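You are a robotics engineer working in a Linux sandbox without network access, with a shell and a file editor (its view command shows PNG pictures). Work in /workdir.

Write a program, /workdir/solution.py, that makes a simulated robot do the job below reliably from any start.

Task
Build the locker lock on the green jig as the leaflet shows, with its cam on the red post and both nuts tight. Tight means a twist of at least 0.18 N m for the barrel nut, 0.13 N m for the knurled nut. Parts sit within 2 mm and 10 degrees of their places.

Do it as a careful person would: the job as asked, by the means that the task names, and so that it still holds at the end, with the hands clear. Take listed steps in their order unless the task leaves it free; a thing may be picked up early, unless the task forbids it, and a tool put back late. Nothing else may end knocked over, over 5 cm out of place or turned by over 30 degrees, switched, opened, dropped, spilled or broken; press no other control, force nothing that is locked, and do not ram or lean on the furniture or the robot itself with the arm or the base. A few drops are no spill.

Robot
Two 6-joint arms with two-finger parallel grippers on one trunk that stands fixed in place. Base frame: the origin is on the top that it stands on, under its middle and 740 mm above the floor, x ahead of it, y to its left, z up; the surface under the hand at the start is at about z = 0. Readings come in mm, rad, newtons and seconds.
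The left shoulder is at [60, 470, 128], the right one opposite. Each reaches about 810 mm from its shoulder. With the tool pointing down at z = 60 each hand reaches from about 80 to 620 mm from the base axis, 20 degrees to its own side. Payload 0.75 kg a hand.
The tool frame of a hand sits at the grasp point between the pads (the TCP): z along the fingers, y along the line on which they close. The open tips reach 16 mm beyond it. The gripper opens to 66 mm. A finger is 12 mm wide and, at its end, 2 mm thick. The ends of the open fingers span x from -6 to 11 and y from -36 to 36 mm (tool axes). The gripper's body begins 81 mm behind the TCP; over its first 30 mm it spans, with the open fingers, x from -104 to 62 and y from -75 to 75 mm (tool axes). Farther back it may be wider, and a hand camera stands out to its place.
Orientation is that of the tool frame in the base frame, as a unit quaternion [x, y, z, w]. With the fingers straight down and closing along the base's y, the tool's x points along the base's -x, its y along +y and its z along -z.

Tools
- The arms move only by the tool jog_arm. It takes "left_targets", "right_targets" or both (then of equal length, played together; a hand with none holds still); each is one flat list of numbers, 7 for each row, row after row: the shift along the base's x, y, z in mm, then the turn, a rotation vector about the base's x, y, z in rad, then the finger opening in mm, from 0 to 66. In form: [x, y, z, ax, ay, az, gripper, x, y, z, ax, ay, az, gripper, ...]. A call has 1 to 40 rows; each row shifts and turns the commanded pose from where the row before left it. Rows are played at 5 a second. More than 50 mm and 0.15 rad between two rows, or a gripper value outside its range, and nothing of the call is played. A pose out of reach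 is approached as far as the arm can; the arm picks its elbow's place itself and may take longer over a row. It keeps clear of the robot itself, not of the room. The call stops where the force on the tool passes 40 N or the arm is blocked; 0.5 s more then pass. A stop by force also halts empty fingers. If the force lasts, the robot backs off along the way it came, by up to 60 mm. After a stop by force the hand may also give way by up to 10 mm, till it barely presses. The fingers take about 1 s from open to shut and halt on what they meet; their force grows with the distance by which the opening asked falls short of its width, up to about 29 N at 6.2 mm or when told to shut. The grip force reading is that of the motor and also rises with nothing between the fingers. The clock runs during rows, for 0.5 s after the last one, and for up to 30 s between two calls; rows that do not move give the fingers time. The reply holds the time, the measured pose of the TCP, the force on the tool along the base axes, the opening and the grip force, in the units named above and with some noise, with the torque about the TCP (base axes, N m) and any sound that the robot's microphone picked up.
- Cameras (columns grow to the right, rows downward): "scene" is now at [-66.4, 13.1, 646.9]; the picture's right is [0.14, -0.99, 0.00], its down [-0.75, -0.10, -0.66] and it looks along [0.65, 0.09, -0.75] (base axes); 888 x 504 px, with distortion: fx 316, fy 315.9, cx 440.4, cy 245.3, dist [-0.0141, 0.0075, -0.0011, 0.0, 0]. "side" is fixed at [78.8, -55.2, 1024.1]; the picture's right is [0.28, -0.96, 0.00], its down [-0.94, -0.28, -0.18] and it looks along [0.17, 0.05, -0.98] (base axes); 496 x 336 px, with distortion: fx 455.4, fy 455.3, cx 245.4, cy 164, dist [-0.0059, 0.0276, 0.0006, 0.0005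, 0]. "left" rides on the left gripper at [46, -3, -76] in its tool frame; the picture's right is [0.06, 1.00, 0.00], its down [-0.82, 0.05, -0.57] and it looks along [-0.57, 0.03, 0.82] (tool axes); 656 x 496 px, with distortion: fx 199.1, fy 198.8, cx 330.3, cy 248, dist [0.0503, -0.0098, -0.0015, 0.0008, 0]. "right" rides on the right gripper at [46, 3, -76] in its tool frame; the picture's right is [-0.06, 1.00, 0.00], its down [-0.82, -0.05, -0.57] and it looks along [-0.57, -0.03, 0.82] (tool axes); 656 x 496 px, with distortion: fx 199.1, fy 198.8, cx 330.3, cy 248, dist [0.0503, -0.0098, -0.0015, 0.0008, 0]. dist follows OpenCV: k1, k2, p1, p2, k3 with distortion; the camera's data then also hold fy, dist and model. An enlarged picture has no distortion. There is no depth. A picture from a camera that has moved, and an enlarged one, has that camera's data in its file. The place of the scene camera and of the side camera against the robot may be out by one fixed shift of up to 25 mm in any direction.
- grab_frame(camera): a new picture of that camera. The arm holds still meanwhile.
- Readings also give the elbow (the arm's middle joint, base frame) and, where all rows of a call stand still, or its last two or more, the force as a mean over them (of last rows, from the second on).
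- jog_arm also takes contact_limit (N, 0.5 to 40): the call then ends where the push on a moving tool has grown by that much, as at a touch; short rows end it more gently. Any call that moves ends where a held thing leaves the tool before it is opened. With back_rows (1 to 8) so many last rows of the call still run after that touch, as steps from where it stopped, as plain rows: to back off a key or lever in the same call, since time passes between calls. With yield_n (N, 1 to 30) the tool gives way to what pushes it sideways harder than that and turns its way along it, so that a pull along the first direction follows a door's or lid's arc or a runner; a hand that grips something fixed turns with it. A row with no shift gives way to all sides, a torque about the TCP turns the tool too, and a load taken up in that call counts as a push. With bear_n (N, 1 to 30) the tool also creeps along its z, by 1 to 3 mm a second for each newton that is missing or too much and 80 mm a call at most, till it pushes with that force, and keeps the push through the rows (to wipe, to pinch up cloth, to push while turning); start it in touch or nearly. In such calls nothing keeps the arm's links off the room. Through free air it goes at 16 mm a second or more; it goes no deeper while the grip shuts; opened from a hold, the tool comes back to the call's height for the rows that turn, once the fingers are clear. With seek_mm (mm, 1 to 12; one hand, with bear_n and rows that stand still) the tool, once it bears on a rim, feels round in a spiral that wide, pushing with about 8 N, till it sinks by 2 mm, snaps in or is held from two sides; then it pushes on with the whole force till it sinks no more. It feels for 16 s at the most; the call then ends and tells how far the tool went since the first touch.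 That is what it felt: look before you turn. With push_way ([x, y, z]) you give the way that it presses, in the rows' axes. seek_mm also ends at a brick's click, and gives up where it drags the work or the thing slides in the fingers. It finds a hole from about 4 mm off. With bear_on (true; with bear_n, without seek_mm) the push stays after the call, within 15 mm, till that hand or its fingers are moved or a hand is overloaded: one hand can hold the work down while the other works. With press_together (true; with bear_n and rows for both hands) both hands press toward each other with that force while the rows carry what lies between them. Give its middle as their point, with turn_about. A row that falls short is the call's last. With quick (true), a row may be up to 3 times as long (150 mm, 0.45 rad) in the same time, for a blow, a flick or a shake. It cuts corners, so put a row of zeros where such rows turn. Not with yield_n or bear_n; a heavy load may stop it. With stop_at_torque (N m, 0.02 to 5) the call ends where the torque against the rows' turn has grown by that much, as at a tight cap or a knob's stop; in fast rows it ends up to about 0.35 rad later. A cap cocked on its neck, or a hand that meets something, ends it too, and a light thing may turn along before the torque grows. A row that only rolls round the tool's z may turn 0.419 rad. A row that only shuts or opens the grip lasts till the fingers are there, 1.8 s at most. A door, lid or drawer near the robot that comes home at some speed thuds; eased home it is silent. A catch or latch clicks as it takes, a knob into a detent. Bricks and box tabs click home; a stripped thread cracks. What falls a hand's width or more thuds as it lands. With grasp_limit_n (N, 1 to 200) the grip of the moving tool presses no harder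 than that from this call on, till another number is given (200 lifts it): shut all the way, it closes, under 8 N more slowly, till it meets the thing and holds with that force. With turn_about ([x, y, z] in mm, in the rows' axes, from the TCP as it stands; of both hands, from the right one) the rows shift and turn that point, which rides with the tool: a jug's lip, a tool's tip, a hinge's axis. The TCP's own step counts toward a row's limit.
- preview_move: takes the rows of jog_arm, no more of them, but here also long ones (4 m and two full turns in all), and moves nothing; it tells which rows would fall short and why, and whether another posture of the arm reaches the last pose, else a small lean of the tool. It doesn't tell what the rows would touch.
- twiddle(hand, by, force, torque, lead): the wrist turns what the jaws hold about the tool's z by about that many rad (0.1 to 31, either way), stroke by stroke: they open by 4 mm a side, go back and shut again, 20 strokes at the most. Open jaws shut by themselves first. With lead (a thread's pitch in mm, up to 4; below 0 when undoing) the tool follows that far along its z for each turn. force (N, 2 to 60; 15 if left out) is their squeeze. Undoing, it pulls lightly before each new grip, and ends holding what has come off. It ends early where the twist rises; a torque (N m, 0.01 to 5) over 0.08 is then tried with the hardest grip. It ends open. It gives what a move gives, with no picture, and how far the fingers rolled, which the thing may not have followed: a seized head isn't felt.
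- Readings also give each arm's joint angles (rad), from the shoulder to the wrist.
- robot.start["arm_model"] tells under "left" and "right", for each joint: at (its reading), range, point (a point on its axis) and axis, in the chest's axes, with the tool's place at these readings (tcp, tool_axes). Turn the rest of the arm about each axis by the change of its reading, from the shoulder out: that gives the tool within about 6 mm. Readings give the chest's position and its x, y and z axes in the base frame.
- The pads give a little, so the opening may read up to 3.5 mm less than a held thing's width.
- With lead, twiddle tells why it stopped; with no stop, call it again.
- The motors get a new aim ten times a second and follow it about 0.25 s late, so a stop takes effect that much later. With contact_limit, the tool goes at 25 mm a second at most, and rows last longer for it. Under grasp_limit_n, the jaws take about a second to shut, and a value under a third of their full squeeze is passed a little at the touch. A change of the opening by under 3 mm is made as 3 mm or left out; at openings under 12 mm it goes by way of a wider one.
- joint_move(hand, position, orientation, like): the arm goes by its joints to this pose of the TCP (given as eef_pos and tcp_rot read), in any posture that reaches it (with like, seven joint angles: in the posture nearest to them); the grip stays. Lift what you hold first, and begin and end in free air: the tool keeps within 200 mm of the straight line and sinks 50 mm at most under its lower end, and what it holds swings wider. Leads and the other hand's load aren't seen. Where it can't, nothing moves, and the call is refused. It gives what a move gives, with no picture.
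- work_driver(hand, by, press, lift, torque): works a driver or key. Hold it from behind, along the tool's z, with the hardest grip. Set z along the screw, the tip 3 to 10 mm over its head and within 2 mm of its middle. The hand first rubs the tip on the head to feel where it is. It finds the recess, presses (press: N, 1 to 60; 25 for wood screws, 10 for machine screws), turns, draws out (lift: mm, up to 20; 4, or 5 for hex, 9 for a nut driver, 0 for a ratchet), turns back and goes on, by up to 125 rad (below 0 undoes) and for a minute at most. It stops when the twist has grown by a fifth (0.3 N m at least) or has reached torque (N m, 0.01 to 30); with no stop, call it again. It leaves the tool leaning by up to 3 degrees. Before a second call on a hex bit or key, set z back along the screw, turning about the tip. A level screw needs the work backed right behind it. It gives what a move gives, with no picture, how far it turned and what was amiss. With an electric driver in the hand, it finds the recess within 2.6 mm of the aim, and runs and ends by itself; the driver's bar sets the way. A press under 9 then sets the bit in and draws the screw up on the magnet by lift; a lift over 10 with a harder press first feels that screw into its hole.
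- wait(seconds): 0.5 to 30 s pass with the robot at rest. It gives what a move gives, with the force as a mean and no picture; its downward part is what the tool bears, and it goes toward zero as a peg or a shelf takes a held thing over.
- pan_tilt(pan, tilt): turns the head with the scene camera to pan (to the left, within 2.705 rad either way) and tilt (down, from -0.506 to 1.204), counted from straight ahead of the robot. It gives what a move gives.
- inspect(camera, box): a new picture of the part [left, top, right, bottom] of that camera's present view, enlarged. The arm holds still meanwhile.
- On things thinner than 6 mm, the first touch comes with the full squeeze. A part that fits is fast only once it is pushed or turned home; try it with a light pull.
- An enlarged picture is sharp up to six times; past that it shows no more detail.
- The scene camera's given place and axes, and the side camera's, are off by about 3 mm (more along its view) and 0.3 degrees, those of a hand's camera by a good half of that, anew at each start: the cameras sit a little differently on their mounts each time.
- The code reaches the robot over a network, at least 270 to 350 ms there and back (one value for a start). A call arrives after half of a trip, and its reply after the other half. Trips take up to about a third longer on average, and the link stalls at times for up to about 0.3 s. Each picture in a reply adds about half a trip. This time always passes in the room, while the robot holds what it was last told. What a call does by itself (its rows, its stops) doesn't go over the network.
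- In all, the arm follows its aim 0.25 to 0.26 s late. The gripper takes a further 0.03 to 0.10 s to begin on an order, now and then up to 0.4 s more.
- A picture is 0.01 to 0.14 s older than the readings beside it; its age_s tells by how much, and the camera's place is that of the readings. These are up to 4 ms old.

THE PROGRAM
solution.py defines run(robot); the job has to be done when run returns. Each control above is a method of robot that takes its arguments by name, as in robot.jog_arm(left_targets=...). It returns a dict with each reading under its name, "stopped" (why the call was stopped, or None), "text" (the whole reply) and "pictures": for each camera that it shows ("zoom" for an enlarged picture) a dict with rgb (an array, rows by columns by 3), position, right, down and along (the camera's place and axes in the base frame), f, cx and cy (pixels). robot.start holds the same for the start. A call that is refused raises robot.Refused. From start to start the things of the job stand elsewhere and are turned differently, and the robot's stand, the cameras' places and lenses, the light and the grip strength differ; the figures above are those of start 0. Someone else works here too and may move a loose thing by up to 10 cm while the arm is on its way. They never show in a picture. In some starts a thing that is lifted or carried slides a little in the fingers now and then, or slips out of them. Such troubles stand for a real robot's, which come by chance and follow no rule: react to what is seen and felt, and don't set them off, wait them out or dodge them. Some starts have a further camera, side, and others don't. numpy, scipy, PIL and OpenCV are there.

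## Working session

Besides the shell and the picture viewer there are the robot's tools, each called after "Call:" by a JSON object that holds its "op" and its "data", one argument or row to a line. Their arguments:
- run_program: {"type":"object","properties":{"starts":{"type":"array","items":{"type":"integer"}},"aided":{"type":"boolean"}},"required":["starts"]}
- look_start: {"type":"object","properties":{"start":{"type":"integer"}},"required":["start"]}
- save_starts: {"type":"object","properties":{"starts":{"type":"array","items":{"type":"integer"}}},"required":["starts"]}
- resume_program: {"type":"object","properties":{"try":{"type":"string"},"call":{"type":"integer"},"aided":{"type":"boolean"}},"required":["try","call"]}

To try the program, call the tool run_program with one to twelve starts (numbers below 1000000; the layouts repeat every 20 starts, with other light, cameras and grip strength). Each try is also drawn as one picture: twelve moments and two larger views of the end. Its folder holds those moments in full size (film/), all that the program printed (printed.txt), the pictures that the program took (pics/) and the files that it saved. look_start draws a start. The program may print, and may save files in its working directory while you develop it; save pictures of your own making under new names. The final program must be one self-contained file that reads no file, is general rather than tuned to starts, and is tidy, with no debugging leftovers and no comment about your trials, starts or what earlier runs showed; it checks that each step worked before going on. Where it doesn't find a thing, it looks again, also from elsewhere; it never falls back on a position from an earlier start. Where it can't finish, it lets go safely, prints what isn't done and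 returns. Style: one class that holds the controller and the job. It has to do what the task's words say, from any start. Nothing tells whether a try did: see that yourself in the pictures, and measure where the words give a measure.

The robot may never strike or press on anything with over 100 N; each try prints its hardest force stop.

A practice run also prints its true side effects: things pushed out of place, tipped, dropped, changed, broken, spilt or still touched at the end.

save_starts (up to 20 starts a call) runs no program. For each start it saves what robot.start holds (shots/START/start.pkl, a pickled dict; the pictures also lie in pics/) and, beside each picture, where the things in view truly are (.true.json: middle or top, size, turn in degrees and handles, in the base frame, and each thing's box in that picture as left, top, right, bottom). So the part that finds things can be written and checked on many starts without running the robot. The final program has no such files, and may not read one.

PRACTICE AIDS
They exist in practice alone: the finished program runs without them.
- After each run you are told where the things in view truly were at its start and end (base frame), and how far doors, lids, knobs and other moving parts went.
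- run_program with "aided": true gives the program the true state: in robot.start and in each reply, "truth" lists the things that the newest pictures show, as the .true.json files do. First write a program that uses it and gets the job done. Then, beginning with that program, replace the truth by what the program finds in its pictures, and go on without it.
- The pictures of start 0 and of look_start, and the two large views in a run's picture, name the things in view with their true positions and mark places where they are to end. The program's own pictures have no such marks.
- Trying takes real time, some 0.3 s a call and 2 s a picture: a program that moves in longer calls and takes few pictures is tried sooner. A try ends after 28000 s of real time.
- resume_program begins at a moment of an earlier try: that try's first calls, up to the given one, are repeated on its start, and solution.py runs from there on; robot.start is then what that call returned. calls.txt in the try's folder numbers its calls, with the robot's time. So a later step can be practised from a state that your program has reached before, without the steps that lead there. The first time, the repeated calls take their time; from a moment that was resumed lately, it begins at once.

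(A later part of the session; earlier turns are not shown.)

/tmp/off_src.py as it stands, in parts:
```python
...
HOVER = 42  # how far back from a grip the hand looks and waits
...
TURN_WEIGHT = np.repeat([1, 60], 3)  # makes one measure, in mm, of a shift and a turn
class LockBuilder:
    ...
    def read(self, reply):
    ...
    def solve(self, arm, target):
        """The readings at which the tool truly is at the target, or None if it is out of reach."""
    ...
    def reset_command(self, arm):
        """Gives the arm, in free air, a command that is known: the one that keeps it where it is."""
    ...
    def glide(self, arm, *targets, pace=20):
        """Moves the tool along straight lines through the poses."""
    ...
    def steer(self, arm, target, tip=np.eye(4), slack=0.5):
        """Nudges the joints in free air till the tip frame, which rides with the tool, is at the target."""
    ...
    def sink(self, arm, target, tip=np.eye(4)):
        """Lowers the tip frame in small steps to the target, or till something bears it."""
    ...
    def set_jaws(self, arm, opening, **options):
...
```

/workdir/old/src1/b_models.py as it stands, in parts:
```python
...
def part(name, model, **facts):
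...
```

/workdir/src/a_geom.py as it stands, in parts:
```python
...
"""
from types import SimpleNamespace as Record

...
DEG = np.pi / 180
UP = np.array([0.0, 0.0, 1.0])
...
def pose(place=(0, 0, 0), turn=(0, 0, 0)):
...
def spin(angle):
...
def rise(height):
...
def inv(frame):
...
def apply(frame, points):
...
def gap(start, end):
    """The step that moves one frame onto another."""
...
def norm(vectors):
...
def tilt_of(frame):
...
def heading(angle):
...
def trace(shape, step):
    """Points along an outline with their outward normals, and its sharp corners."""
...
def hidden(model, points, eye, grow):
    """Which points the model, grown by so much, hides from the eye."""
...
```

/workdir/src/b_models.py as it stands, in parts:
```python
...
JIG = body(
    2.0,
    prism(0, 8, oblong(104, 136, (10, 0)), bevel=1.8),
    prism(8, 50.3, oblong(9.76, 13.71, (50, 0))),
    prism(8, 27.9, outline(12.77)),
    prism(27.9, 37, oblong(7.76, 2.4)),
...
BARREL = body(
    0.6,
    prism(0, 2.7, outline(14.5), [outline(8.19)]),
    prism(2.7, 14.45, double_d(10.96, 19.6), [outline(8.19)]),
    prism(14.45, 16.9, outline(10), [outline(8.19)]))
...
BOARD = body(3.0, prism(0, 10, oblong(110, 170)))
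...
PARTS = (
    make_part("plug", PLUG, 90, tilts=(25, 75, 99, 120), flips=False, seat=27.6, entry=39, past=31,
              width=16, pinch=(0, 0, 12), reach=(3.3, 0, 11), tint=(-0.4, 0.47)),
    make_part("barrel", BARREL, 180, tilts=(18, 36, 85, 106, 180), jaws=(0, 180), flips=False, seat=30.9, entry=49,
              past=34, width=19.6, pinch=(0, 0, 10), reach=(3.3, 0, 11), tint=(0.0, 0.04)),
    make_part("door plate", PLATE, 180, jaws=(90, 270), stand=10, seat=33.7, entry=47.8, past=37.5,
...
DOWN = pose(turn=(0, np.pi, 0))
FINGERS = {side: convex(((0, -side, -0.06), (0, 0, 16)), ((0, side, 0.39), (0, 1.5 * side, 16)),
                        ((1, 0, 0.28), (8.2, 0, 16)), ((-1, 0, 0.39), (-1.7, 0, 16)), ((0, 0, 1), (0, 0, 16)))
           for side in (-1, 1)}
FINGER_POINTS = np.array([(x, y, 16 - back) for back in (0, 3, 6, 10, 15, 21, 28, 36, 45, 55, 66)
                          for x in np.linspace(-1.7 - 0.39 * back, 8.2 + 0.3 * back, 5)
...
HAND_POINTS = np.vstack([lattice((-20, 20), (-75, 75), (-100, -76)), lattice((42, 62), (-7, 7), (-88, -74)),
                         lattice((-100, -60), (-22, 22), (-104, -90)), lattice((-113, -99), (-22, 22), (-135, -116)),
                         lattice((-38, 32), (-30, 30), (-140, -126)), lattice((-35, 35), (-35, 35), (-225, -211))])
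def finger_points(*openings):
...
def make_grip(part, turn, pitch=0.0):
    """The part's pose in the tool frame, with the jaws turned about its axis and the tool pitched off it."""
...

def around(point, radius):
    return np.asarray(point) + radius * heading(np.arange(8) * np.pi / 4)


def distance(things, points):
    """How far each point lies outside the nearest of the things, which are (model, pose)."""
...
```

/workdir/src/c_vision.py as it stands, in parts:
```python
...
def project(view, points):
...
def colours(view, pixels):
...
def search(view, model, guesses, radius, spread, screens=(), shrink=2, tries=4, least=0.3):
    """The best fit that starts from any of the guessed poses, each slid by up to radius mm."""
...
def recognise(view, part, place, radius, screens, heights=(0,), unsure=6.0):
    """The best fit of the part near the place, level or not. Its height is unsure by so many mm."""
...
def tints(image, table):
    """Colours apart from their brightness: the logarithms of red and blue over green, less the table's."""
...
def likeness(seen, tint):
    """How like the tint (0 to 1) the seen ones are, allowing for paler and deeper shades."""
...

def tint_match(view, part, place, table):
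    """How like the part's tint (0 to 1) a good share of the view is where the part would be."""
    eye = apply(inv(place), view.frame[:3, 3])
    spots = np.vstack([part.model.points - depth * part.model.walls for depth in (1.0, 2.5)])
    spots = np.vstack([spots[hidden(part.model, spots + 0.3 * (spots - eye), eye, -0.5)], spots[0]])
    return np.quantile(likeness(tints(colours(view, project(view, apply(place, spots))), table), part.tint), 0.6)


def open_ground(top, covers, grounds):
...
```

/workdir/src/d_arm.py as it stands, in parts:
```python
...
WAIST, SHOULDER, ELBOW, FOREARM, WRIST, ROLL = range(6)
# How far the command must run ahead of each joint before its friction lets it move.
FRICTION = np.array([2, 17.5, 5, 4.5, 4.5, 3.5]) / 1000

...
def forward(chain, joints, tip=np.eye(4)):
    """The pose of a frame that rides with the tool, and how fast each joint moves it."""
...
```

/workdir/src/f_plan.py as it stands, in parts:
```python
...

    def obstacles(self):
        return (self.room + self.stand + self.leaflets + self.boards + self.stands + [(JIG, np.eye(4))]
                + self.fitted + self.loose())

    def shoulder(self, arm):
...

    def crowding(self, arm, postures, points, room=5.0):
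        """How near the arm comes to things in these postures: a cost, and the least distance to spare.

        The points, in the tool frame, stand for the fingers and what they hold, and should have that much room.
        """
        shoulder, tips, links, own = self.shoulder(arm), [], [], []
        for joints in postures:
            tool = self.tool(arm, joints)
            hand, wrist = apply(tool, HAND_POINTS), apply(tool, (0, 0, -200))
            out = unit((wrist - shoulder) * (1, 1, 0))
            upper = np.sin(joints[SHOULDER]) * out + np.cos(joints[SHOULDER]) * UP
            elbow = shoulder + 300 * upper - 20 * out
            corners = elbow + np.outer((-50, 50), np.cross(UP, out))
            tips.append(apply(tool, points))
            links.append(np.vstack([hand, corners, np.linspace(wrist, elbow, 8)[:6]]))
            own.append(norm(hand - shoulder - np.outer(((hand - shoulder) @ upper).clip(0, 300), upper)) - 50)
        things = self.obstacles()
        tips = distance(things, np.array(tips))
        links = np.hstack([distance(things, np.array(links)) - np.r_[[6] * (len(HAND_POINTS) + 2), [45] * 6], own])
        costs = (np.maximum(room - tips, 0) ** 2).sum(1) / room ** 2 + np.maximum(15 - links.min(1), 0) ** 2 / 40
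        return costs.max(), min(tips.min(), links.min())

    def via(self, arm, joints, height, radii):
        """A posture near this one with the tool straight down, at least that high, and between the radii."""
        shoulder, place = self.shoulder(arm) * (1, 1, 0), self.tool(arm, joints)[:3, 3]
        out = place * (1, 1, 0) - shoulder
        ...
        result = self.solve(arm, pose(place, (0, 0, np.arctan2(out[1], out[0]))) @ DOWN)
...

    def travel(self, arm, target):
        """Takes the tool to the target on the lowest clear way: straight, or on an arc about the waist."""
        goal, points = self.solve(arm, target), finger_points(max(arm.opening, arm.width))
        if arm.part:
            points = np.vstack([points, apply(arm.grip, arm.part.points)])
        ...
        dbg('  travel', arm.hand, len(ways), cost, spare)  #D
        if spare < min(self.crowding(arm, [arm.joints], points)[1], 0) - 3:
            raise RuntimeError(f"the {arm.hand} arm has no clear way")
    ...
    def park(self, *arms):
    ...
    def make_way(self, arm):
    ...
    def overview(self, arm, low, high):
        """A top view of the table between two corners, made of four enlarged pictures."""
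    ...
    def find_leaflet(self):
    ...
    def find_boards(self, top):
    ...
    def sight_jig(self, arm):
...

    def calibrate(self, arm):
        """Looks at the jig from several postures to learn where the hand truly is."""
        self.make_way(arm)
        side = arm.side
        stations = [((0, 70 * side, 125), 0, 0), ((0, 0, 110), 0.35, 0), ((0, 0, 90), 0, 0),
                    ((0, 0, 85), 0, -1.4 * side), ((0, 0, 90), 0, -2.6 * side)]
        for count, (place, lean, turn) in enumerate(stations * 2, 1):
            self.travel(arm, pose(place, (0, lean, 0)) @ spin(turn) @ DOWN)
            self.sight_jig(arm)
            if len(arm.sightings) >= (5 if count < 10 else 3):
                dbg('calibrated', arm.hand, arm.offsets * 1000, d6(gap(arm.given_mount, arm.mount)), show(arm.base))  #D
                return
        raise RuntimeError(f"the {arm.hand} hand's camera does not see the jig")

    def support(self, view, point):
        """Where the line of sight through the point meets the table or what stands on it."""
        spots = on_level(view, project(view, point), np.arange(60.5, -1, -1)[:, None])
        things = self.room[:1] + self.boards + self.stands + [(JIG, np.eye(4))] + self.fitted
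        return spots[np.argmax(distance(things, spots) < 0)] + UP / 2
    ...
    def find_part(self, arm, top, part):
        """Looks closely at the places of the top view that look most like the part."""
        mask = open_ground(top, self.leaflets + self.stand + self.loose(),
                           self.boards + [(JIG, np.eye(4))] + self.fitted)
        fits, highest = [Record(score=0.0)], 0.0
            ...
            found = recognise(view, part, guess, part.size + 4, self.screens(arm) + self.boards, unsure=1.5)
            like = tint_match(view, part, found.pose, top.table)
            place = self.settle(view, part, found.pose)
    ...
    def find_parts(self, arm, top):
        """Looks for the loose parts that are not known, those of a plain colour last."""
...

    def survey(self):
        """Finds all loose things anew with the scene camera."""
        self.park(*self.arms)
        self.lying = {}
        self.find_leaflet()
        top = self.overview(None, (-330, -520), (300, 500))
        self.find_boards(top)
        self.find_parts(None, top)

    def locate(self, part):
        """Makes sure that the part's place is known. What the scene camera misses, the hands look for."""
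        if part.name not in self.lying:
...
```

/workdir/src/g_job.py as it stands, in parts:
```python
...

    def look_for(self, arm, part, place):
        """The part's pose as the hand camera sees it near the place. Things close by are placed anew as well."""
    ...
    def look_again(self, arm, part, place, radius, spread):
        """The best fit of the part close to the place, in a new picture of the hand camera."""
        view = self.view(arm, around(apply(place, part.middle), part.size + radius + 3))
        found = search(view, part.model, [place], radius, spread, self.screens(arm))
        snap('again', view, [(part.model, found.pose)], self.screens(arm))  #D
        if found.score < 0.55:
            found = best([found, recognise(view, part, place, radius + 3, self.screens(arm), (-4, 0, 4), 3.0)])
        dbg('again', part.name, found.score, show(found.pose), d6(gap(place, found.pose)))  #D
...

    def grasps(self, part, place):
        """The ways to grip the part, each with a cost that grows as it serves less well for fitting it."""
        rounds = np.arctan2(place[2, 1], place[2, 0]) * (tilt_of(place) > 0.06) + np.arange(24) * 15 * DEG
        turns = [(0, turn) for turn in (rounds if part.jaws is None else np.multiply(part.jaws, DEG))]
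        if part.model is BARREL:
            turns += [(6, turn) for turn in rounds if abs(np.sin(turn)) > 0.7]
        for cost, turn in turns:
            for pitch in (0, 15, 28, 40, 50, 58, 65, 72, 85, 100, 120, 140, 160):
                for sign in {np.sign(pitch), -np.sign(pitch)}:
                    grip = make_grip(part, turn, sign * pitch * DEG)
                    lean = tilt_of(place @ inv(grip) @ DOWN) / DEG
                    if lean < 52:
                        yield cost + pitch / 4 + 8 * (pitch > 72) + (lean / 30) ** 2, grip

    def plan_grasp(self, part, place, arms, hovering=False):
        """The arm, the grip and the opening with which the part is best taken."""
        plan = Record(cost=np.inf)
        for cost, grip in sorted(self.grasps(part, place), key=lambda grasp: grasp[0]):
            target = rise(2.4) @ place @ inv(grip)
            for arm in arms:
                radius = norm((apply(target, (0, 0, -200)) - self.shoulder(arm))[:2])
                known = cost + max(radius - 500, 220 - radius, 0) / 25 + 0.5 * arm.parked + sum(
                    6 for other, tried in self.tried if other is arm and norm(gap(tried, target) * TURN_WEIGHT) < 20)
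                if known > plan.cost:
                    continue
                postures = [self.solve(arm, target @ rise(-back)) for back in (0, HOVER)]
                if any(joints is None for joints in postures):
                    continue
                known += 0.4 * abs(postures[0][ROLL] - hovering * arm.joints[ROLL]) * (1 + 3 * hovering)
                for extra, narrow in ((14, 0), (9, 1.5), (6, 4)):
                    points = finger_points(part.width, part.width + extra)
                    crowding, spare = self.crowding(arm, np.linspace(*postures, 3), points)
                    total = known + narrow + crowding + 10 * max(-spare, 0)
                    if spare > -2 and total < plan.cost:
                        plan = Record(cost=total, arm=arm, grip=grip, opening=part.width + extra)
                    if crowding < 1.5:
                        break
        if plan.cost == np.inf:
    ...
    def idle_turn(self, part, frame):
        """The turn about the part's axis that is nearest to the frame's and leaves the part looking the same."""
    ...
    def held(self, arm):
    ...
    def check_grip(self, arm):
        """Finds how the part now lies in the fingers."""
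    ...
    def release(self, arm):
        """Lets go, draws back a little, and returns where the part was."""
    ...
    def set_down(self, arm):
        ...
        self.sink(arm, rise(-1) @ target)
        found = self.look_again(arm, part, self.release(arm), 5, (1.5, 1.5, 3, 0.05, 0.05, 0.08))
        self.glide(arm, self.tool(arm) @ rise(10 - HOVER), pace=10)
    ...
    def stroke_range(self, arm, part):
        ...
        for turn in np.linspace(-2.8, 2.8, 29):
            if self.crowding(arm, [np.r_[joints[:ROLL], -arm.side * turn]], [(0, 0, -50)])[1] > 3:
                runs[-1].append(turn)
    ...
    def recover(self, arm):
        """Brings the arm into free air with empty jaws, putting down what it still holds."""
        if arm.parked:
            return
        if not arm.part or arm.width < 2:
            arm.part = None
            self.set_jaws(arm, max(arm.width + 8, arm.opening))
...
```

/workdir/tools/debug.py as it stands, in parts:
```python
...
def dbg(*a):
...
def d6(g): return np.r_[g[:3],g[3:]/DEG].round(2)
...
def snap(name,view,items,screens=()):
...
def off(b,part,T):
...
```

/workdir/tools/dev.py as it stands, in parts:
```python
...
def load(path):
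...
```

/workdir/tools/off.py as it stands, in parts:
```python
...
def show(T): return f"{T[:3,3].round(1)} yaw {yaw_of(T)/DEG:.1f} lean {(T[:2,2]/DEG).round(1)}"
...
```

View /workdir/runs/021_start9/o0293_look.jpg

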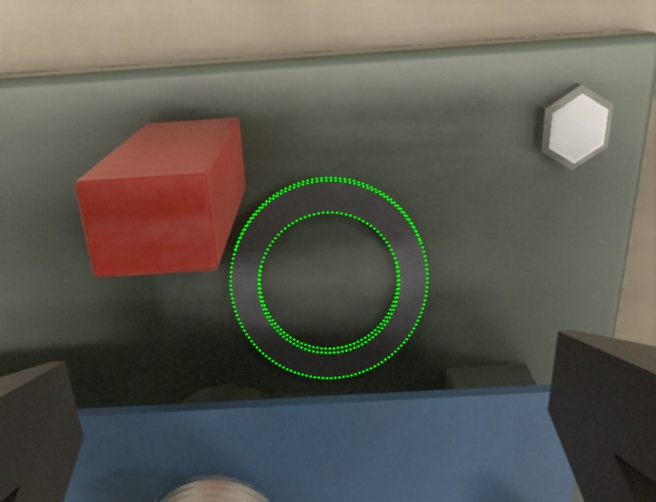

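```bash
cd /workdir && for s in 3 5 12; do echo == $s; grep -E "tighten|stroke.*True" runs/021_start$s/debug.txt | sed -E 's/ +/ /g; s/\[ ?[-0-9. ]+\] yaw ([-0-9.]+) lean \[[^]]*\]/yaw \1/' | cut -c1-120; done; grep -h "RELEASED barrel \[" runs/021*/debug.txt runs/019*/debug.txt | cut -c1-150
```

```text
== 3
[419] stroke 3.18 True 2.06 yaw -45.6 w 26.60 -0.18 2.30 [-75.0, 91.0, 82.0]
[421] tighten 2.06 0.03 lag -25.48 w 25.90 yaw -46.0 [-76.0, 91.0, 81.0]
[422] tighten 2.08 0.21 lag -36.42 w 25.90 yaw -47.0 [-77.0, 91.0, 80.0]
[423] tighten 2.11 0.30 lag -44.19 w 25.90 yaw -48.3 [-78.0, 91.0, 80.0]
[424] tighten 2.14 0.37 lag -43.68 w 25.90 yaw -50.0 [-80.0, 91.0, 80.0]
[425] tighten 2.16 0.46 lag -47.75 w 25.90 yaw -51.5 [-81.0, 91.0, 80.0]
[639] stroke -2.69 True -0.78 yaw 117.0 w 20.30 -0.03 2.10 [-107.0, 84.0, 82.0]
[641] tighten -0.77 0.16 lag -17.32 w 20.30 yaw 116.2 [-108.0, 83.0, 81.0]
[642] tighten -0.74 0.15 lag -19.58 w 20.30 yaw 114.6 [-109.0, 82.0, 81.0]
[643] tighten -0.71 0.26 lag -22.39 w 20.30 yaw 113.0 [-111.0, 82.0, 81.0]
[644] tighten -0.69 0.27 lag -27.42 w 20.30 yaw 111.6 [-112.0, 82.0, 81.0]
[645] tighten -0.65 0.34 lag -22.99 w 20.30 yaw 109.6 [-114.0, 81.0, 81.0]
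== 5
[290] stroke 4.10 True 2.04 yaw -36.9 w 26.60 -0.16 1.60 [-126.0, 90.0, -99.0]
[292] tighten 2.05 0.01 lag -21.20 w 25.90 yaw -37.5 [-127.0, 90.0, -99.0]
[293] tighten 2.07 0.18 lag -27.77 w 25.90 yaw -38.8 [-128.0, 90.0, -99.0]
[294] tighten 2.09 0.31 lag -34.37 w 25.90 yaw -40.2 [-130.0, 90.0, -99.0]
[295] tighten 2.13 0.25 lag -32.04 w 25.90 yaw -42.1 [-132.0, 90.0, -100.0]
[296] tighten 2.15 0.29 lag -40.52 w 25.90 yaw -43.3 [-133.0, 90.0, -100.0]
[297] tighten 2.18 0.29 lag -35.60 w 25.90 yaw -45.3 [-135.0, 90.0, -100.0]
[298] tighten 2.21 0.38 lag -41.43 w 25.90 yaw -46.7 [-136.0, 90.0, -100.0]
[299] tighten 2.24 0.38 lag -42.81 w 25.90 yaw -48.3 [-138.0, 90.0, -100.0]
[300] tighten 2.27 0.31 lag -41.50 w 25.90 yaw -50.1 [-139.0, 90.0, -100.0]
[301] tighten 2.29 0.43 lag -46.46 w 25.90 yaw -51.6 [-141.0, 90.0, -100.0]
[302] tighten 2.32 0.45 lag -45.15 w 25.90 yaw -53.3 [-142.0, 90.0, -100.0]
[459] stroke -3.23 True -0.68 yaw 119.1 w 20.20 -0.08 2.20 [104.0, 85.0, -98.0]
[461] tighten -0.67 0.12 lag -19.50 w 20.20 yaw 118.4 [104.0, 84.0, -99.0]
[462] tighten -0.64 0.13 lag -22.35 w 20.20 yaw 116.9 [102.0, 83.0, -99.0]
[463] tighten -0.62 0.25 lag -33.48 w 20.20 yaw 115.8 [101.0, 82.0, -99.0]
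[464] tighten -0.59 0.23 lag -31.86 w 20.20 yaw 113.9 [99.0, 82.0, -99.0]
[465] tighten -0.56 0.28 lag -35.80 w 20.20 yaw 112.4 [98.0, 82.0, -99.0]
[466] tighten -0.53 0.28 lag -35.83 w 20.20 yaw 110.7 [96.0, 82.0, -99.0]
[467] tighten -0.50 0.26 lag -33.03 w 20.20 yaw 108.8 [95.0, 81.0, -99.0]
[468] tighten -0.48 0.33 lag -38.62 w 20.20 yaw 107.5 [94.0, 81.0, -99.0]
[469] tighten -0.44 0.25 lag -34.58 w 20.20 yaw 105.5 [92.0, 81.0, -99.0]
[470] tighten -0.42 0.35 lag -38.97 w 20.20 yaw 104.0 [91.0, 81.0, -99.0]
[471] tighten -0.38 0.32 lag -32.07 w 20.20 yaw 101.9 [90.0, 81.0, -99.0]
== 12
[427] stroke 4.24 True 2.24 yaw -41.3 w 26.40 -0.12 0.30 [-11.0, 89.0, 82.0]
[429] tighten 2.25 0.12 lag -23.81 w 26.10 yaw -41.7 [-11.0, 89.0, 81.0]
[430] tighten 2.28 0.17 lag -25.20 w 26.10 yaw -43.5 [-13.0, 89.0, 81.0]
[431] tighten 2.30 0.24 lag -33.71 w 26.10 yaw -44.7 [-14.0, 89.0, 81.0]
[432] tighten 2.33 0.26 lag -33.28 w 26.10 yaw -46.4 [-16.0, 89.0, 80.0]
[433] tighten 2.36 0.27 lag -36.49 w 26.10 yaw -47.9 [-18.0, 89.0, 80.0]
[434] tighten 2.39 0.30 lag -35.21 w 26.10 yaw -49.7 [-19.0, 89.0, 80.0]
[435] tighten 2.42 0.29 lag -35.70 w 26.10 yaw -51.4 [-21.0, 89.0, 80.0]
[436] tighten 2.45 0.36 lag -38.92 w 26.10 yaw -52.9 [-22.0, 89.0, 80.0]
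[437] tighten 2.48 0.37 lag -39.41 w 26.10 yaw -54.7 [-24.0, 89.0, 80.0]
[438] tighten 2.50 0.43 lag -44.35 w 26.10 yaw -56.0 [-26.0, 89.0, 80.0]
[439] tighten 2.53 0.49 lag -45.58 w 26.10 yaw -57.7 [-27.0, 89.0, 80.0]
[857] stroke -3.17 True -1.30 yaw 161.6 w 20.30 -0.03 -0.10 [118.0, 86.0, 82.0]
[859] tighten -1.28 0.06 lag -15.25 w 20.30 yaw 160.7 [117.0, 85.0, 82.0]
[860] tighten -1.26 0.17 lag -18.58 w 20.30 yaw 159.1 [115.0, 84.0, 82.0]
[861] tighten -1.23 0.16 lag -23.84 w 20.30 yaw 157.6 [114.0, 84.0, 82.0]
[862] tighten -1.20 0.14 lag -18.92 w 20.30 yaw 155.7 [112.0, 83.0, 82.0]
[863] tighten -1.17 0.20 lag -26.12 w 20.30 yaw 154.3 [110.0, 83.0, 82.0]
[864] tighten -1.14 0.17 lag -23.13 w 20.30 yaw 152.5 [109.0, 83.0, 82.0]
[865] tighten -1.11 0.20 lag -19.61 w 20.30 yaw 150.6 [107.0, 83.0, 82.0]
[866] tighten -1.09 0.25 lag -29.30 w 20.30 yaw 149.4 [105.0, 83.0, 82.0]
[867] tighten -1.06 0.24 lag -29.60 w 20.30 yaw 147.7 [104.0, 82.0, 82.0]
[868] tighten -1.03 0.21 lag -29.89 w 20.30 yaw 146.0 [102.0, 82.0, 82.0]
[869] tighten -1.00 0.28 lag -32.72 w 20.30 yaw 144.4 [101.0, 82.0, 82.0]
[870] tighten -0.97 0.26 lag -34.87 w 20.30 yaw 142.8 [99.0, 82.0, 82.0]
[871] tighten -0.94 0.27 lag -28.83 w 20.30 yaw 140.8 [97.0, 81.0, 82.0]
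[872] tighten -0.91 0.30 lag -36.55 w 20.30 yaw 139.5 [96.0, 81.0, 82.0]
[873] tighten -0.88 0.33 lag -34.24 w 20.30 yaw 137.6 [94.0, 81.0, 82.0]
[127] RELEASED barrel [-0.19 -0.67 30.9 ] yaw 179.4 lean [-0.5 -0.2] off [ 7.2 -1.  -0.7] tilt 1/0 yaw 179/90.0
[198] RELEASED barrel [-0.43  0.65 30.67] yaw -1.1 lean [ 0.2 -0.1] off [ 2.2  0.6 -0.9] tilt 0/0 yaw -1/89.0
[227] RELEASED barrel [-0.14  0.17 30.75] yaw -179.6 lean [-0.6 -0.1] off [-3.7 -1.9 -0.8] tilt 1/0 yaw -180/90.0
[125] RELEASED barrel [ 0.77 -0.44 30.94] yaw -179.7 lean [-0.1 -0. ] off [-4.   1.5 -0.6] tilt 0/0 yaw -180/-90.0
[182] RELEASED barrel [-0.62  0.4  30.85] yaw 179.3 lean [-0.5 -0.1] off [-4.2  0.3 -0.7] tilt 1/0 yaw 179/-90.0
```

```bash
cd /workdir && mkdir -p old/src3 && cp src/* old/src3/ && cat > /tmp/ed.py <<'E'
import re
def sub(f,a,b,n=1):
    s=open('/workdir/src/'+f).read(); assert s.count(a)>=1,(f,a[:60]); assert n==0 or s.count(a)==n,(f,a[:60],s.count(a))
    open('/workdir/src/'+f,'w').write(s.replace(a,b))
def redo(f,name,new):
    """replace the def called name (method or function) by new"""
    s=open('/workdir/src/'+f).read()
    m=re.search(r'^( *)def '+name+r'\(',s,re.M); assert m,name
    ind=len(m.group(1)); rest=s[m.end():]
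    e=re.search(r'\n+(?= {0,%d}\S)'%ind,rest); end=m.end()+e.start() if e else len(s.rstrip('\n'))
    open('/workdir/src/'+f,'w').write(s[:m.start()]+new.strip('\n')+s[end:] if new else s[:m.start()].rstrip('\n')+s[end:])
E
cp /tmp/ed.py tools/ed.py; cat > /tmp/e1.py <<'E'
exec(open('/workdir/tools/ed.py').read())
sub('d_arm.py','[2, 17.5, 5, 4.5, 4.5, 3.5]','[2.4, 18.3, 8.5, 5.5, 4.5, 3.5]')
redo('c_vision.py','tint_match','''
def tint_match(view, part, place, table):
    """How like the part's tint (0 to 1) a good share of the view is where the part would be."""
    solid = part.model.prisms[0]
    points, walls, _ = trace(solid.shape, 1.0)
    spots = apply(place, points - 1.2 * walls + solid.high / 2 * UP)
    return np.quantile(likeness(tints(colours(view, project(view, spots)), table), part.tint), 0.7)
''')
f='f_plan.py'
redo(f,'loose','''
    def loose(self, but=None):
        return [(part.model, self.lying[part.name]) for part in PARTS if part.name in self.lying and part is not but]
''')
redo(f,'obstacles','''
    def lock(self):
        return [(JIG, np.eye(4))] + self.fitted

    def obstacles(self, but=None):
        return self.room + self.stand + self.leaflets + self.boards + self.stands + self.lock() + self.loose(but)
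''')
sub(f,'def crowding(self, arm, postures, points, room=5.0):','def crowding(self, arm, postures, points=((0, 0, -60),), room=5.0):')
sub(f,'''    def via(self''','''    def permitted(self, arm, hover, goal):
        """Whether the robot, which keeps off its own body, lets the arm go from hover to a little past the goal."""
        if distance(self.stand, apply(self.tool(arm, goal), [*HAND_POINTS, UP])).min() > 70:
            return True
        postures = [*np.linspace(arm.joints, hover, 7)[1:], goal + 0.15 * (goal - hover)]
        frames = [arm.command] + [forward(arm.chain, joints)[0] for joints in postures]
        rows = [value for pair in zip(frames, frames[1:]) for value in (*gap(*pair).tolist(), arm.opening)]
        return f" {len(postures)} (row" not in self.robot.preview_move(**{arm.hand + "_targets": rows})["text"]

    def via(self''')
sub(f,'''        goal, points = self.solve(arm, target), finger_points(max(arm.opening, arm.width))
''','''        if arm.parked:
            self.reset_command(arm)
        goal, points = self.solve(arm, target), finger_points(max(arm.opening, arm.width))[::3]
''')
sub(f,"if spare < min(self.crowding(arm, [arm.joints], points)[1], 0) - 3:","if spare < min(self.crowding(arm, [arm.joints], points)[1], 0) - 8:")
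redo(f,'screens','''
    def screens(self, arm, but=None):
        """What may stand between a camera and the thing that it looks for."""
        things = self.lock() + self.loose(but)
        if arm:
            things += [(FINGERS[side], self.tool(arm) @ pose((0, side * arm.width / 2, 0))) for side in (-1, 1)]
        return things
''')
redo(f,'calibrate','''
    def calibrate(self, arm):
        """Looks at the jig from several postures to learn where the hand truly is."""
        self.make_way(arm)
        side, arm.sightings = arm.side, []
        stations = [pose((0, 70 * side, 125)), pose((0, 0, 110), (-0.3 * side, 0.2, 0)), rise(90),
                    rise(85) @ spin(-1.4 * side), rise(90) @ spin(-2.6 * side)]
        for station in stations + [pose((-20, 35 * side, 0)) @ station for station in stations]:
            if len(arm.sightings) < 5 and self.solve(arm, station @ DOWN) is not None:
                self.travel(arm, station @ DOWN)
                self.sight_jig(arm)
        dbg('calibrated', arm.hand, len(arm.sightings), arm.offsets * 1000, d6(gap(arm.given_mount, arm.mount)), show(arm.base))  #D
        if len(arm.sightings) < 3:
            raise RuntimeError(f"the {arm.hand} hand's camera does not see the jig")
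''')
sub(f,"self.stands + [(JIG, np.eye(4))] + self.fitted","self.stands + self.lock()")
sub(f,'''self.loose(),
                           self.boards + [(JIG, np.eye(4))] + self.fitted)''','self.loose(), self.boards + self.lock())')
redo(f,'survey','''
    def survey(self):
        """Finds the loose things anew with the scene camera. Those that it cannot see keep their places."""
        self.park(*self.arms)
        known, self.lying = self.lying, {}
        self.find_leaflet()
        top = self.overview(None, (-330, -520), (300, 500))
        self.find_boards(top)
        self.find_parts(None, top)
        self.lying = known | self.lying
''')
sub('b_models.py',"for back in (0, 3, 6, 10, 15, 21, 28, 36, 45, 55, 66)","for back in (*np.arange(0, 45, 2.5), 47, 56, 66)")
f='g_job.py'
redo(f,'look_for','''
    def look_for(self, arm, part):
        """Places the part anew by the hand camera, and with it the loose things close by."""
        place = self.lying.pop(part.name)
        middle = apply(place, part.middle)
        view = self.view(arm, around(middle, part.size + 24))
        found = recognise(view, part, place, 18, self.screens(arm) + self.boards, heights=(-8, 0, 8))
        points = apply(found.pose, part.points)
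        dbg('look', part.name, found.score, 'like', tint_match(view, part, found.pose, arm.table), 'rest', distance(self.obstacles(), points).min(), show(found.pose), d6(gap(place, found.pose))[:3], off(self, part, found.pose)); snap('look', view, [(part.model, found.pose)], self.screens(arm))  #D
        if (found.score * (0.7 + 0.3 * tint_match(view, part, found.pose, arm.table)) < 0.4
                or not -4 < distance(self.obstacles(), points).min() < 14):
            self.mistaken.append(middle)
            raise RuntimeError(f"the {part.name} is not where it was")
        for other in PARTS:
            known = self.lying.get(other.name)
            if known is not None and distance([(other.model, known)], points).min() < 20:
                near = recognise(view, other, known, 6, self.screens(arm, other) + [(part.model, found.pose)], unsure=2)
                if near.score > 0.5 and norm(apply(near.pose - known, other.middle)) < 6:
                    self.lying[other.name] = near.pose
        self.lying[part.name] = found.pose
''')
sub(f,"found = search(view, part.model, [place], radius, spread, self.screens(arm))","found = search(view, part.model, [place], radius, spread, self.screens(arm, part))")
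sub(f,"radius + 3, self.screens(arm), (-4","radius + 3, self.screens(arm, part), (-4")
redo(f,'grasps','''
    def grasps(self, part, place):
        """The ways to grip the part, each with a cost that grows as it serves less well for fitting it."""
        rounds = np.arctan2(place[2, 1], place[2, 0]) * (tilt_of(place) > 0.06) + np.arange(24) * 15 * DEG
        turns = [(0, turn) for turn in (rounds if part.jaws is None else np.multiply(part.jaws, DEG))]
        if part.model is BARREL:
            turns += [(6, turn) for turn in rounds if abs(np.sin(turn)) > 0.7]
        for (cost, turn), pitch in product(turns, (0, 15, 28, 40, 50, 58, 65, 72, 85, 100, 120, 140, 160)):
            cost += pitch / 4 + 10 * (pitch > (0 if part.pitch else 32)) + 8 * (pitch > 72)
            for signed in {pitch, -pitch}:
                grip = make_grip(part, turn, signed * DEG)
                lean = tilt_of(place @ inv(grip) @ DOWN) / DEG
                for extra, narrow in ((14, 0), (9, 1.5), (6, 4)) if lean < 52 else ():
                    yield Record(cost=cost + narrow + (lean / 30) ** 2, grip=grip, shift=np.zeros(3),
                                 openings=(part.width + extra, part.width))

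    def drags(self, part, place):
        """The ways to draw the part into the open with the shut fingertips, set on it or into its hole."""
        things, points, middle = self.obstacles(part), apply(place, part.points), apply(place, part.middle)
        foot = np.r_[middle[:2], points[:, 2].min()]
        funnel = np.vstack([around(foot + up * UP, part.width / 2 + out, 16)
                            for up, out in ((11, 10), (20, 16), (30, 20), (45, 28), (95, 85))])
        shifts = np.vstack([around((0, 0, 0), length, 16) for length in (20, 32)])
        swept = points + 2 * UP + shifts[:, None, None] * np.linspace(0.2, 1, 5)[:, None, None]
        costs = (np.maximum(10 - distance(things, funnel + shifts[:, None]), 0).sum(1) / 15
                 + 3 * np.maximum(-distance(things, swept), 0).max((1, 2)))
        leans = [np.zeros(3), *(lean for angle in (0.35, 0.65, 0.9) for lean in around((0, 0, 0), angle))]
        for spot in (middle, *around(middle, 0.35 * part.width, 6)):
            apart = norm((points - spot)[:, :2])
            spot = np.r_[spot[:2], max(points[apart < apart.min() + 5, 2].max() - 3, foot[2] - 0.5)]
            for lean, turn in product(leans, np.arange(8) * np.pi / 4):
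                tool = pose(spot, lean) @ spin(turn) @ DOWN
                tool = tool @ pose((-3.3 + np.clip(20 * tool[2, 0], -4, 4), 0, -16))
                for k in np.argsort(costs)[:2]:
                    cost = costs[k] - costs.min() + 8 * norm(lean) + norm((spot - middle)[:2]) / 2
                    yield Record(cost=cost, grip=inv(tool) @ place, shift=shifts[k], openings=(0,))
''')
redo(f,'plan_grasp','''
    def choose(self, part, ways, arms, most):
        """The way of taking hold of the part, with its arm, that has most room; None if all cost more than most."""
        place, plan = self.lying[part.name], None
        things = [thing for thing in self.obstacles(part) if distance([thing], place[:3, 3]) < 130]
        rest = distance(things, apply(place, part.points)).min()
        place = rise(-max(rest, -3) * (rest < 2.5)) @ place
        points = apply(place, part.points)
        floor = points[:, 2].min()
        for way in sorted(ways(part, place), key=lambda way: way.cost):
            if way.cost > most:
                break
            target = place @ inv(way.grip)
            frames = [target, target @ rise(-HOVER), pose(way.shift) @ target if way.shift.any() else target @ rise(-20)]
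            fingers = np.array([apply(frame, finger_points(*way.openings)) for frame in frames])
            dig = floor - fingers[..., 2].min()
            if dig > 4.4 or distance(things, np.maximum(fingers, (-np.inf, -np.inf, floor + 1))).min() < 0.3:
                continue
            gaps = distance(things, np.maximum(fingers, (-np.inf, -np.inf, floor + 5)))
            cost = way.cost + 1.5 * max(dig + 1, 0) + (np.maximum(1 - gaps / 5, 0) ** 2).sum(1).max()
            for arm in arms if cost < most else ():
                total = cost + self.effort(arm, frames, points, most - cost)
                if total < most:
                    most, plan = total, Record(**vars(way) | {"arm": arm, "cost": total})
        return plan

    def effort(self, arm, frames, points, most):
        """What it costs the arm to work at the first tool pose and from the second, and to see the points."""
        radius = norm((apply(frames[0], (0, 0, -200)) - self.shoulder(arm))[:2])
        cost = max(radius - 500, 220 - radius, 0) / 25 + 0.5 * arm.parked + sum(
            6 for other, tried in self.tried if other is arm and norm(gap(tried, frames[0]) * TURN_WEIGHT) < 20)
        postures = [self.solve(arm, frame) if cost < most else None for frame in frames]
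        if any(joints is None for joints in postures):
            return np.inf
        near = norm((self.tool(arm) - frames[1])[:3, 3]) < 40
        cost += 1.6 * abs(postures[0][ROLL] - arm.joints[ROLL]) if near else 0.4 * abs(postures[0][ROLL])
        if cost < most:
            eye = (frames[0] @ rise(-20) @ arm.mount)[:3, 3]
            unseen = np.any([hidden(model, apply(inv(frame), points + UP), apply(inv(frame), eye), 0)
                             for model, frame in self.lock()], 0).mean()
            crowding, spare = self.crowding(arm, postures)
            cost += 20 * unseen ** 2 + crowding + 10 * max(-spare, 0) if spare > -2 else np.inf
        return cost if cost < most and self.permitted(arm, postures[1], postures[0]) else np.inf

    def plan_pick(self, part, arms):
        """The best grip on the part or, where there is too little room or grips keep failing, the best drag."""
        bearable = 50 - 10 * len(self.tried)
        plan = (self.choose(part, self.grasps, arms, bearable) or self.choose(part, self.drags, arms, 60)
                or self.choose(part, self.grasps, arms, 150))
        if not plan:
            self.mistaken.append(apply(self.lying.pop(part.name), part.middle))
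            raise RuntimeError(f"there is no room to get at the {part.name}")
        plan.target = self.lying[part.name] @ inv(plan.grip)
        dbg('plan', part.name, plan.arm.hand, plan.cost, 'open', plan.openings[0], 'pitch', tilt_of(plan.grip @ DOWN) / DEG, 'tool', show(plan.target @ DOWN), plan.shift if plan.shift.any() else '')  #D
        return plan
''')
redo(f,'way_out','''
    def way_out(self, arm):
        """The shift to the side that frees the part just gripped from under what is above it."""
        shifts = [np.zeros(3), *(shift for length in (5, 11, 20) for shift in around((0, 0, 0), length))]
        ways = np.array([[shift / 2 + 3 * UP] + [shift + up * UP for up in range(3, 38, 2)] for shift in shifts])
        points = apply(self.held(arm), arm.part.points)
        if distance(self.obstacles(), points + ways[0, :, None]).min() > 0.7:
            return shifts[0]
        points = np.vstack([points, apply(self.tool(arm), finger_points(arm.width)[::3])])
        rubs = np.maximum(1 - distance(self.obstacles(), points + ways[:, :, None]), 0).sum((1, 2))
        return shifts[np.argmin(rubs + 0.05 * norm(shifts))]
''')
redo(f,'pick','''
    def approach(self, part):
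        """Brings the fingertips down to the part, looking on the way. Returns the plan for it."""
        plan = self.plan_pick(part, self.arms)
        arm = plan.arm
        self.make_way(arm)
        for _ in range(3):
            arm.opening = min(plan.openings[0] + 12, 66)
            self.travel(arm, plan.target @ rise(-HOVER))
            self.look_for(arm, part)
            plan = self.plan_pick(part, [arm])
            if norm(gap(self.tool(arm), plan.target @ rise(-HOVER)) * TURN_WEIGHT) < 25:
                break
        self.tried.append((arm, plan.target))
        arm.opening, place = plan.openings[0], self.lying[part.name]
        self.glide(arm, plan.target @ rise(3 - HOVER), plan.target @ rise(-11), pace=10)
        lean = 0.05 if tilt_of(place) > 0.06 else 0.003
        found = self.look_again(arm, part, place, 3, (2, 2, 1.5, lean, lean, 0.05))
        if found.score > 0.4 and norm(gap(place, found.pose)[:3]) < 5:
            place = self.lying[part.name] = found.pose @ spin(self.idle_turn(part, inv(found.pose) @ place))
        elif arm.opening:
            raise RuntimeError(f"the {part.name} has moved")
        self.steer(arm, rise(4) @ place @ inv(plan.grip) @ rise(0 if arm.opening else -3), slack=1.0)
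        self.sink(arm, place @ inv(plan.grip))
        return plan

    def pick(self, part):
        """Picks the part up, first drawing it into the open if need be. Returns the arm that holds it."""
        for _ in range(5):
            self.locate(part)
            plan = self.approach(part)
            arm, place = plan.arm, self.lying[part.name]
            if not plan.shift.any():
                break
            self.glide(arm, pose(plan.shift) @ place @ inv(plan.grip), pace=3)
            self.glide(arm, self.tool(arm) @ rise(-HOVER), pace=8)
            self.lying[part.name], self.tried = pose(0.6 * plan.shift) @ place, self.tried[-1:]
        else:
            raise RuntimeError(f"the {part.name} does not come into the open")
        self.set_jaws(arm, 0, grasp_limit_n=200)
        dbg('width', arm.width, d6(gap(plan.grip, inv(self.tool(arm)) @ place)))  #D
        if abs(arm.width + 1 - part.width) > 3.5:
            raise RuntimeError(f"the jaws missed the {part.name}")
        arm.part, arm.grip = part, inv(self.tool(arm)) @ self.lying.pop(part.name)
        arm.grip[1, 3] = plan.grip[1, 3]
        aside = pose(self.way_out(arm) + UP) @ self.tool(arm)
        dbg('aside', (aside - self.tool(arm))[:3, 3])  #D
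        self.glide(arm, aside, rise(HOVER - 5) @ aside, pace=8)
        if part.stand and abs(place[2, 3] - BOARD.height - part.stand) < 2:
            self.stands.append((part.model, rise(-part.model.height - 1) @ place))
        self.check_grip(arm)
        self.tried = []
        return arm
''')
sub(f,"self.release(arm), 5, (1.5, 1.5, 3, 0.05, 0.05, 0.08))","self.release(arm), 10, (2, 2, 3, 0.05, 0.05, 0.08))")
sub(f,"[np.r_[joints[:ROLL], -arm.side * turn]], [(0, 0, -50)])","[np.r_[joints[:ROLL], -arm.side * turn]])")
sub('b_models.py','''def around(point, radius):
    return np.asarray(point) + radius * heading(np.arange(8) * np.pi / 4)''','''def around(point, radius, count=8):
    return np.asarray(point) + radius * heading(np.arange(count) * 2 * np.pi / count)''')
sub('a_geom.py','from types import','from itertools import product\nfrom types import')
E
python /tmp/e1.py; grep -n "lying" src/g_job.py | head -40; cat > /tmp/t.py <<'E'
import json,glob
for s in range(20):
    T={}
    for f in glob.glob(f'/workdir/shots/{s}/**/*.true.json',recursive=True):
        d=json.load(open(f))
        for t in (d if isinstance(d,list) else d.get('things',[])): T[t['name']]=t
    print(s,[(n,[round(v) for v in t['centre']]) for n,t in T.items() if n in('barrel nut','knurled nut') and t['centre'][2]>7])
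E
python /tmp/t.py
```

```text
5:        place = self.lying.pop(part.name)
16:            known = self.lying.get(other.name)
20:                    self.lying[other.name] = near.pose
21:        self.lying[part.name] = found.pose
71:        place, plan = self.lying[part.name], None
118:            self.mistaken.append(apply(self.lying.pop(part.name), part.middle))
120:        plan.target = self.lying[part.name] @ inv(plan.grip)
148:        arm.opening, place = plan.openings[0], self.lying[part.name]
153:            place = self.lying[part.name] = found.pose @ spin(self.idle_turn(part, inv(found.pose) @ place))
165:            arm, place = plan.arm, self.lying[part.name]
170:            self.lying[part.name], self.tried = pose(0.6 * plan.shift) @ place, self.tried[-1:]
177:        arm.part, arm.grip = part, inv(self.tool(arm)) @ self.lying.pop(part.name)
254:            self.lying[part.name] = found.pose
434:        self.lying[part.name] = found.pose
452:        place = self.search_lock(self.fitter, part) if self.fitter and part.name not in self.lying else None
0 []
1 [('knurled nut', [200, -36, 13])]
2 []
3 [('knurled nut', [271, 33, 15])]
4 []
5 []
6 []
7 []
8 []
9 [('barrel nut', [128, -168, 14])]
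10 [('knurled nut', [273, 12, 13])]
11 []
12 []
13 []
14 [('knurled nut', [237, -31, 13])]
15 []
16 []
17 []
18 []
19 []
```

```bash
cd /workdir && for r in runs/021* runs/019*; do echo $r $(grep -h "\] lock " $r/debug.txt | sed -E 's/.*lock ([0-9.]+) \[ *([-0-9.]+) +([-0-9.]+) +([-0-9.]+) *\] yaw ([-0-9.]+).*/\1(\2,\3,\4;\5)/'); done; grep -h "search lock" runs/021*/debug.txt | cut -c1-170; grep -h "RELEASED" runs/021*/debug.txt runs/019*/debug.txt -B1 | grep again | awk '{print $3,$4,$5}' | sed -E 's/\[.*//' | sort | tr '\n' ';'
```

```text
runs/021_start0
runs/021_start1 0.75(0.12,0.08,0.12;0.1) 0.69(-0.11,0.18,27.46;-0.1) 0.78(-0.07,-0.61,31.28;-179.8) 0.71(0.05,-0.19,27.27;0.1) 0.64(-0.15,0.06,27.39;0.1) 0.68(0.24,0.38,27.3;-0.7) 0.70(0.07,-0.04,27.71;-0.8)
runs/021_start12 0.68(0.16,0.13,-0.13;-0.0) 0.74(-0.61,0.9,27.34;90.0) 0.73(0.29,-0.31,31.59;-2.2) 0.69(0.02,0.23,27.39;90.0) 0.68(0.31,0.14,27.16;90.5) 0.71(0.27,0.14,27.59;89.1) 0.57(0.23,-0.34,27.42;89.7) 0.66(0.32,0.03,27.05;89.2) 0.70(0.06,-0.12,26.98;89.6)
runs/021_start2
runs/021_start3 0.77(0.05,0.07,-0.03;-0.0) 0.72(-0.12,-0.02,27.38;-179.6) 0.79(0.,0.05,31.34;-179.2) 0.49(0.29,-0.41,27.49;179.7) 0.55(0.25,0.13,27.65;179.3) 0.64(-0.03,-0.01,27.38;-179.4) 0.69(-0.18,0.14,27.18;-178.8) 0.56(-0.08,0.12,27.94;-179.3)
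runs/021_start4 0.73(0.05,0.03,-0.14;0.1)
runs/021_start5 0.72(0.19,-0.18,0.09;-0.0) 0.83(0.4,-0.22,27.43;89.3) 0.74(0.86,-0.91,31.31;-178.9) 0.48(0.36,0.36,27.55;90.1) 0.64(0.32,-0.11,27.47;89.1) 0.44(-0.21,0.28,27.73;89.6) 0.71(0.17,0.47,27.84;89.8) 0.65(0.34,-0.3,27.97;91.0)
runs/021_start9 0.68(-0.22,-0.41,0.24;-0.0) 0.58(-0.31,0.18,27.9;-0.0) 0.77(-0.93,-0.02,31.07;179.2)
runs/019_start16 0.65(0.05,0.05,-0.23;-0.1) 0.75(0.4,-0.05,27.64;90.0) 0.76(-0.21,-0.67,31.08;0.5) 0.55(-0.17,-0.23,27.17;90.5) 0.68(-0.05,-0.5,27.5;89.7) 0.54(0.53,0.46,27.33;89.6) 0.68(0.47,0.36,27.67;89.2) 0.60(0.49,-0.06,27.98;87.9)
[246] search lock door plate 0.33 0.14 [-8.21  0.83 55.91] yaw 168.1 lean [0.  0.1] off [ 19.7 -84.7  44.2] tilt 0/1 yaw 168/-103.0 WRONG
[246] search lock large washer 0.26 0.00 [-2.39  1.23 47.11] yaw -176.4 lean [-28.1 -15.3] off [-37.4  19.8  38.9] tilt 34/0 yaw -176/-109.0 WRONG
barrel 0.67 ;barrel 0.71 ;barrel 0.71 ;barrel 0.74 ;barrel 0.81 ;barrel 0.87 ;barrel nut 0.80;barrel nut 0.82;barrel nut 0.84;barrel nut 0.85;barrel nut 0.87;cam 0.76 ;cam 0.78 ;cam 0.85 ;cam 0.86 ;cam 0.88 ;door plate 0.74;door plate 0.75;door plate 0.77;door plate 0.79;door plate 0.82;door plate 0.84;drive washer 0.72;drive washer 0.75;drive washer 0.76;drive washer 0.79;drive washer 0.81;knurled nut 0.53;knurled nut 0.54;knurled nut 0.55;large washer 0.71;large washer 0.72;large washer 0.76;large washer 0.78;large washer 0.84;plug 0.64 ;plug 0.65 ;plug 0.66 ;plug 0.71 ;plug 0.71 ;plug 0.73 ;plug 0.75 ;
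```

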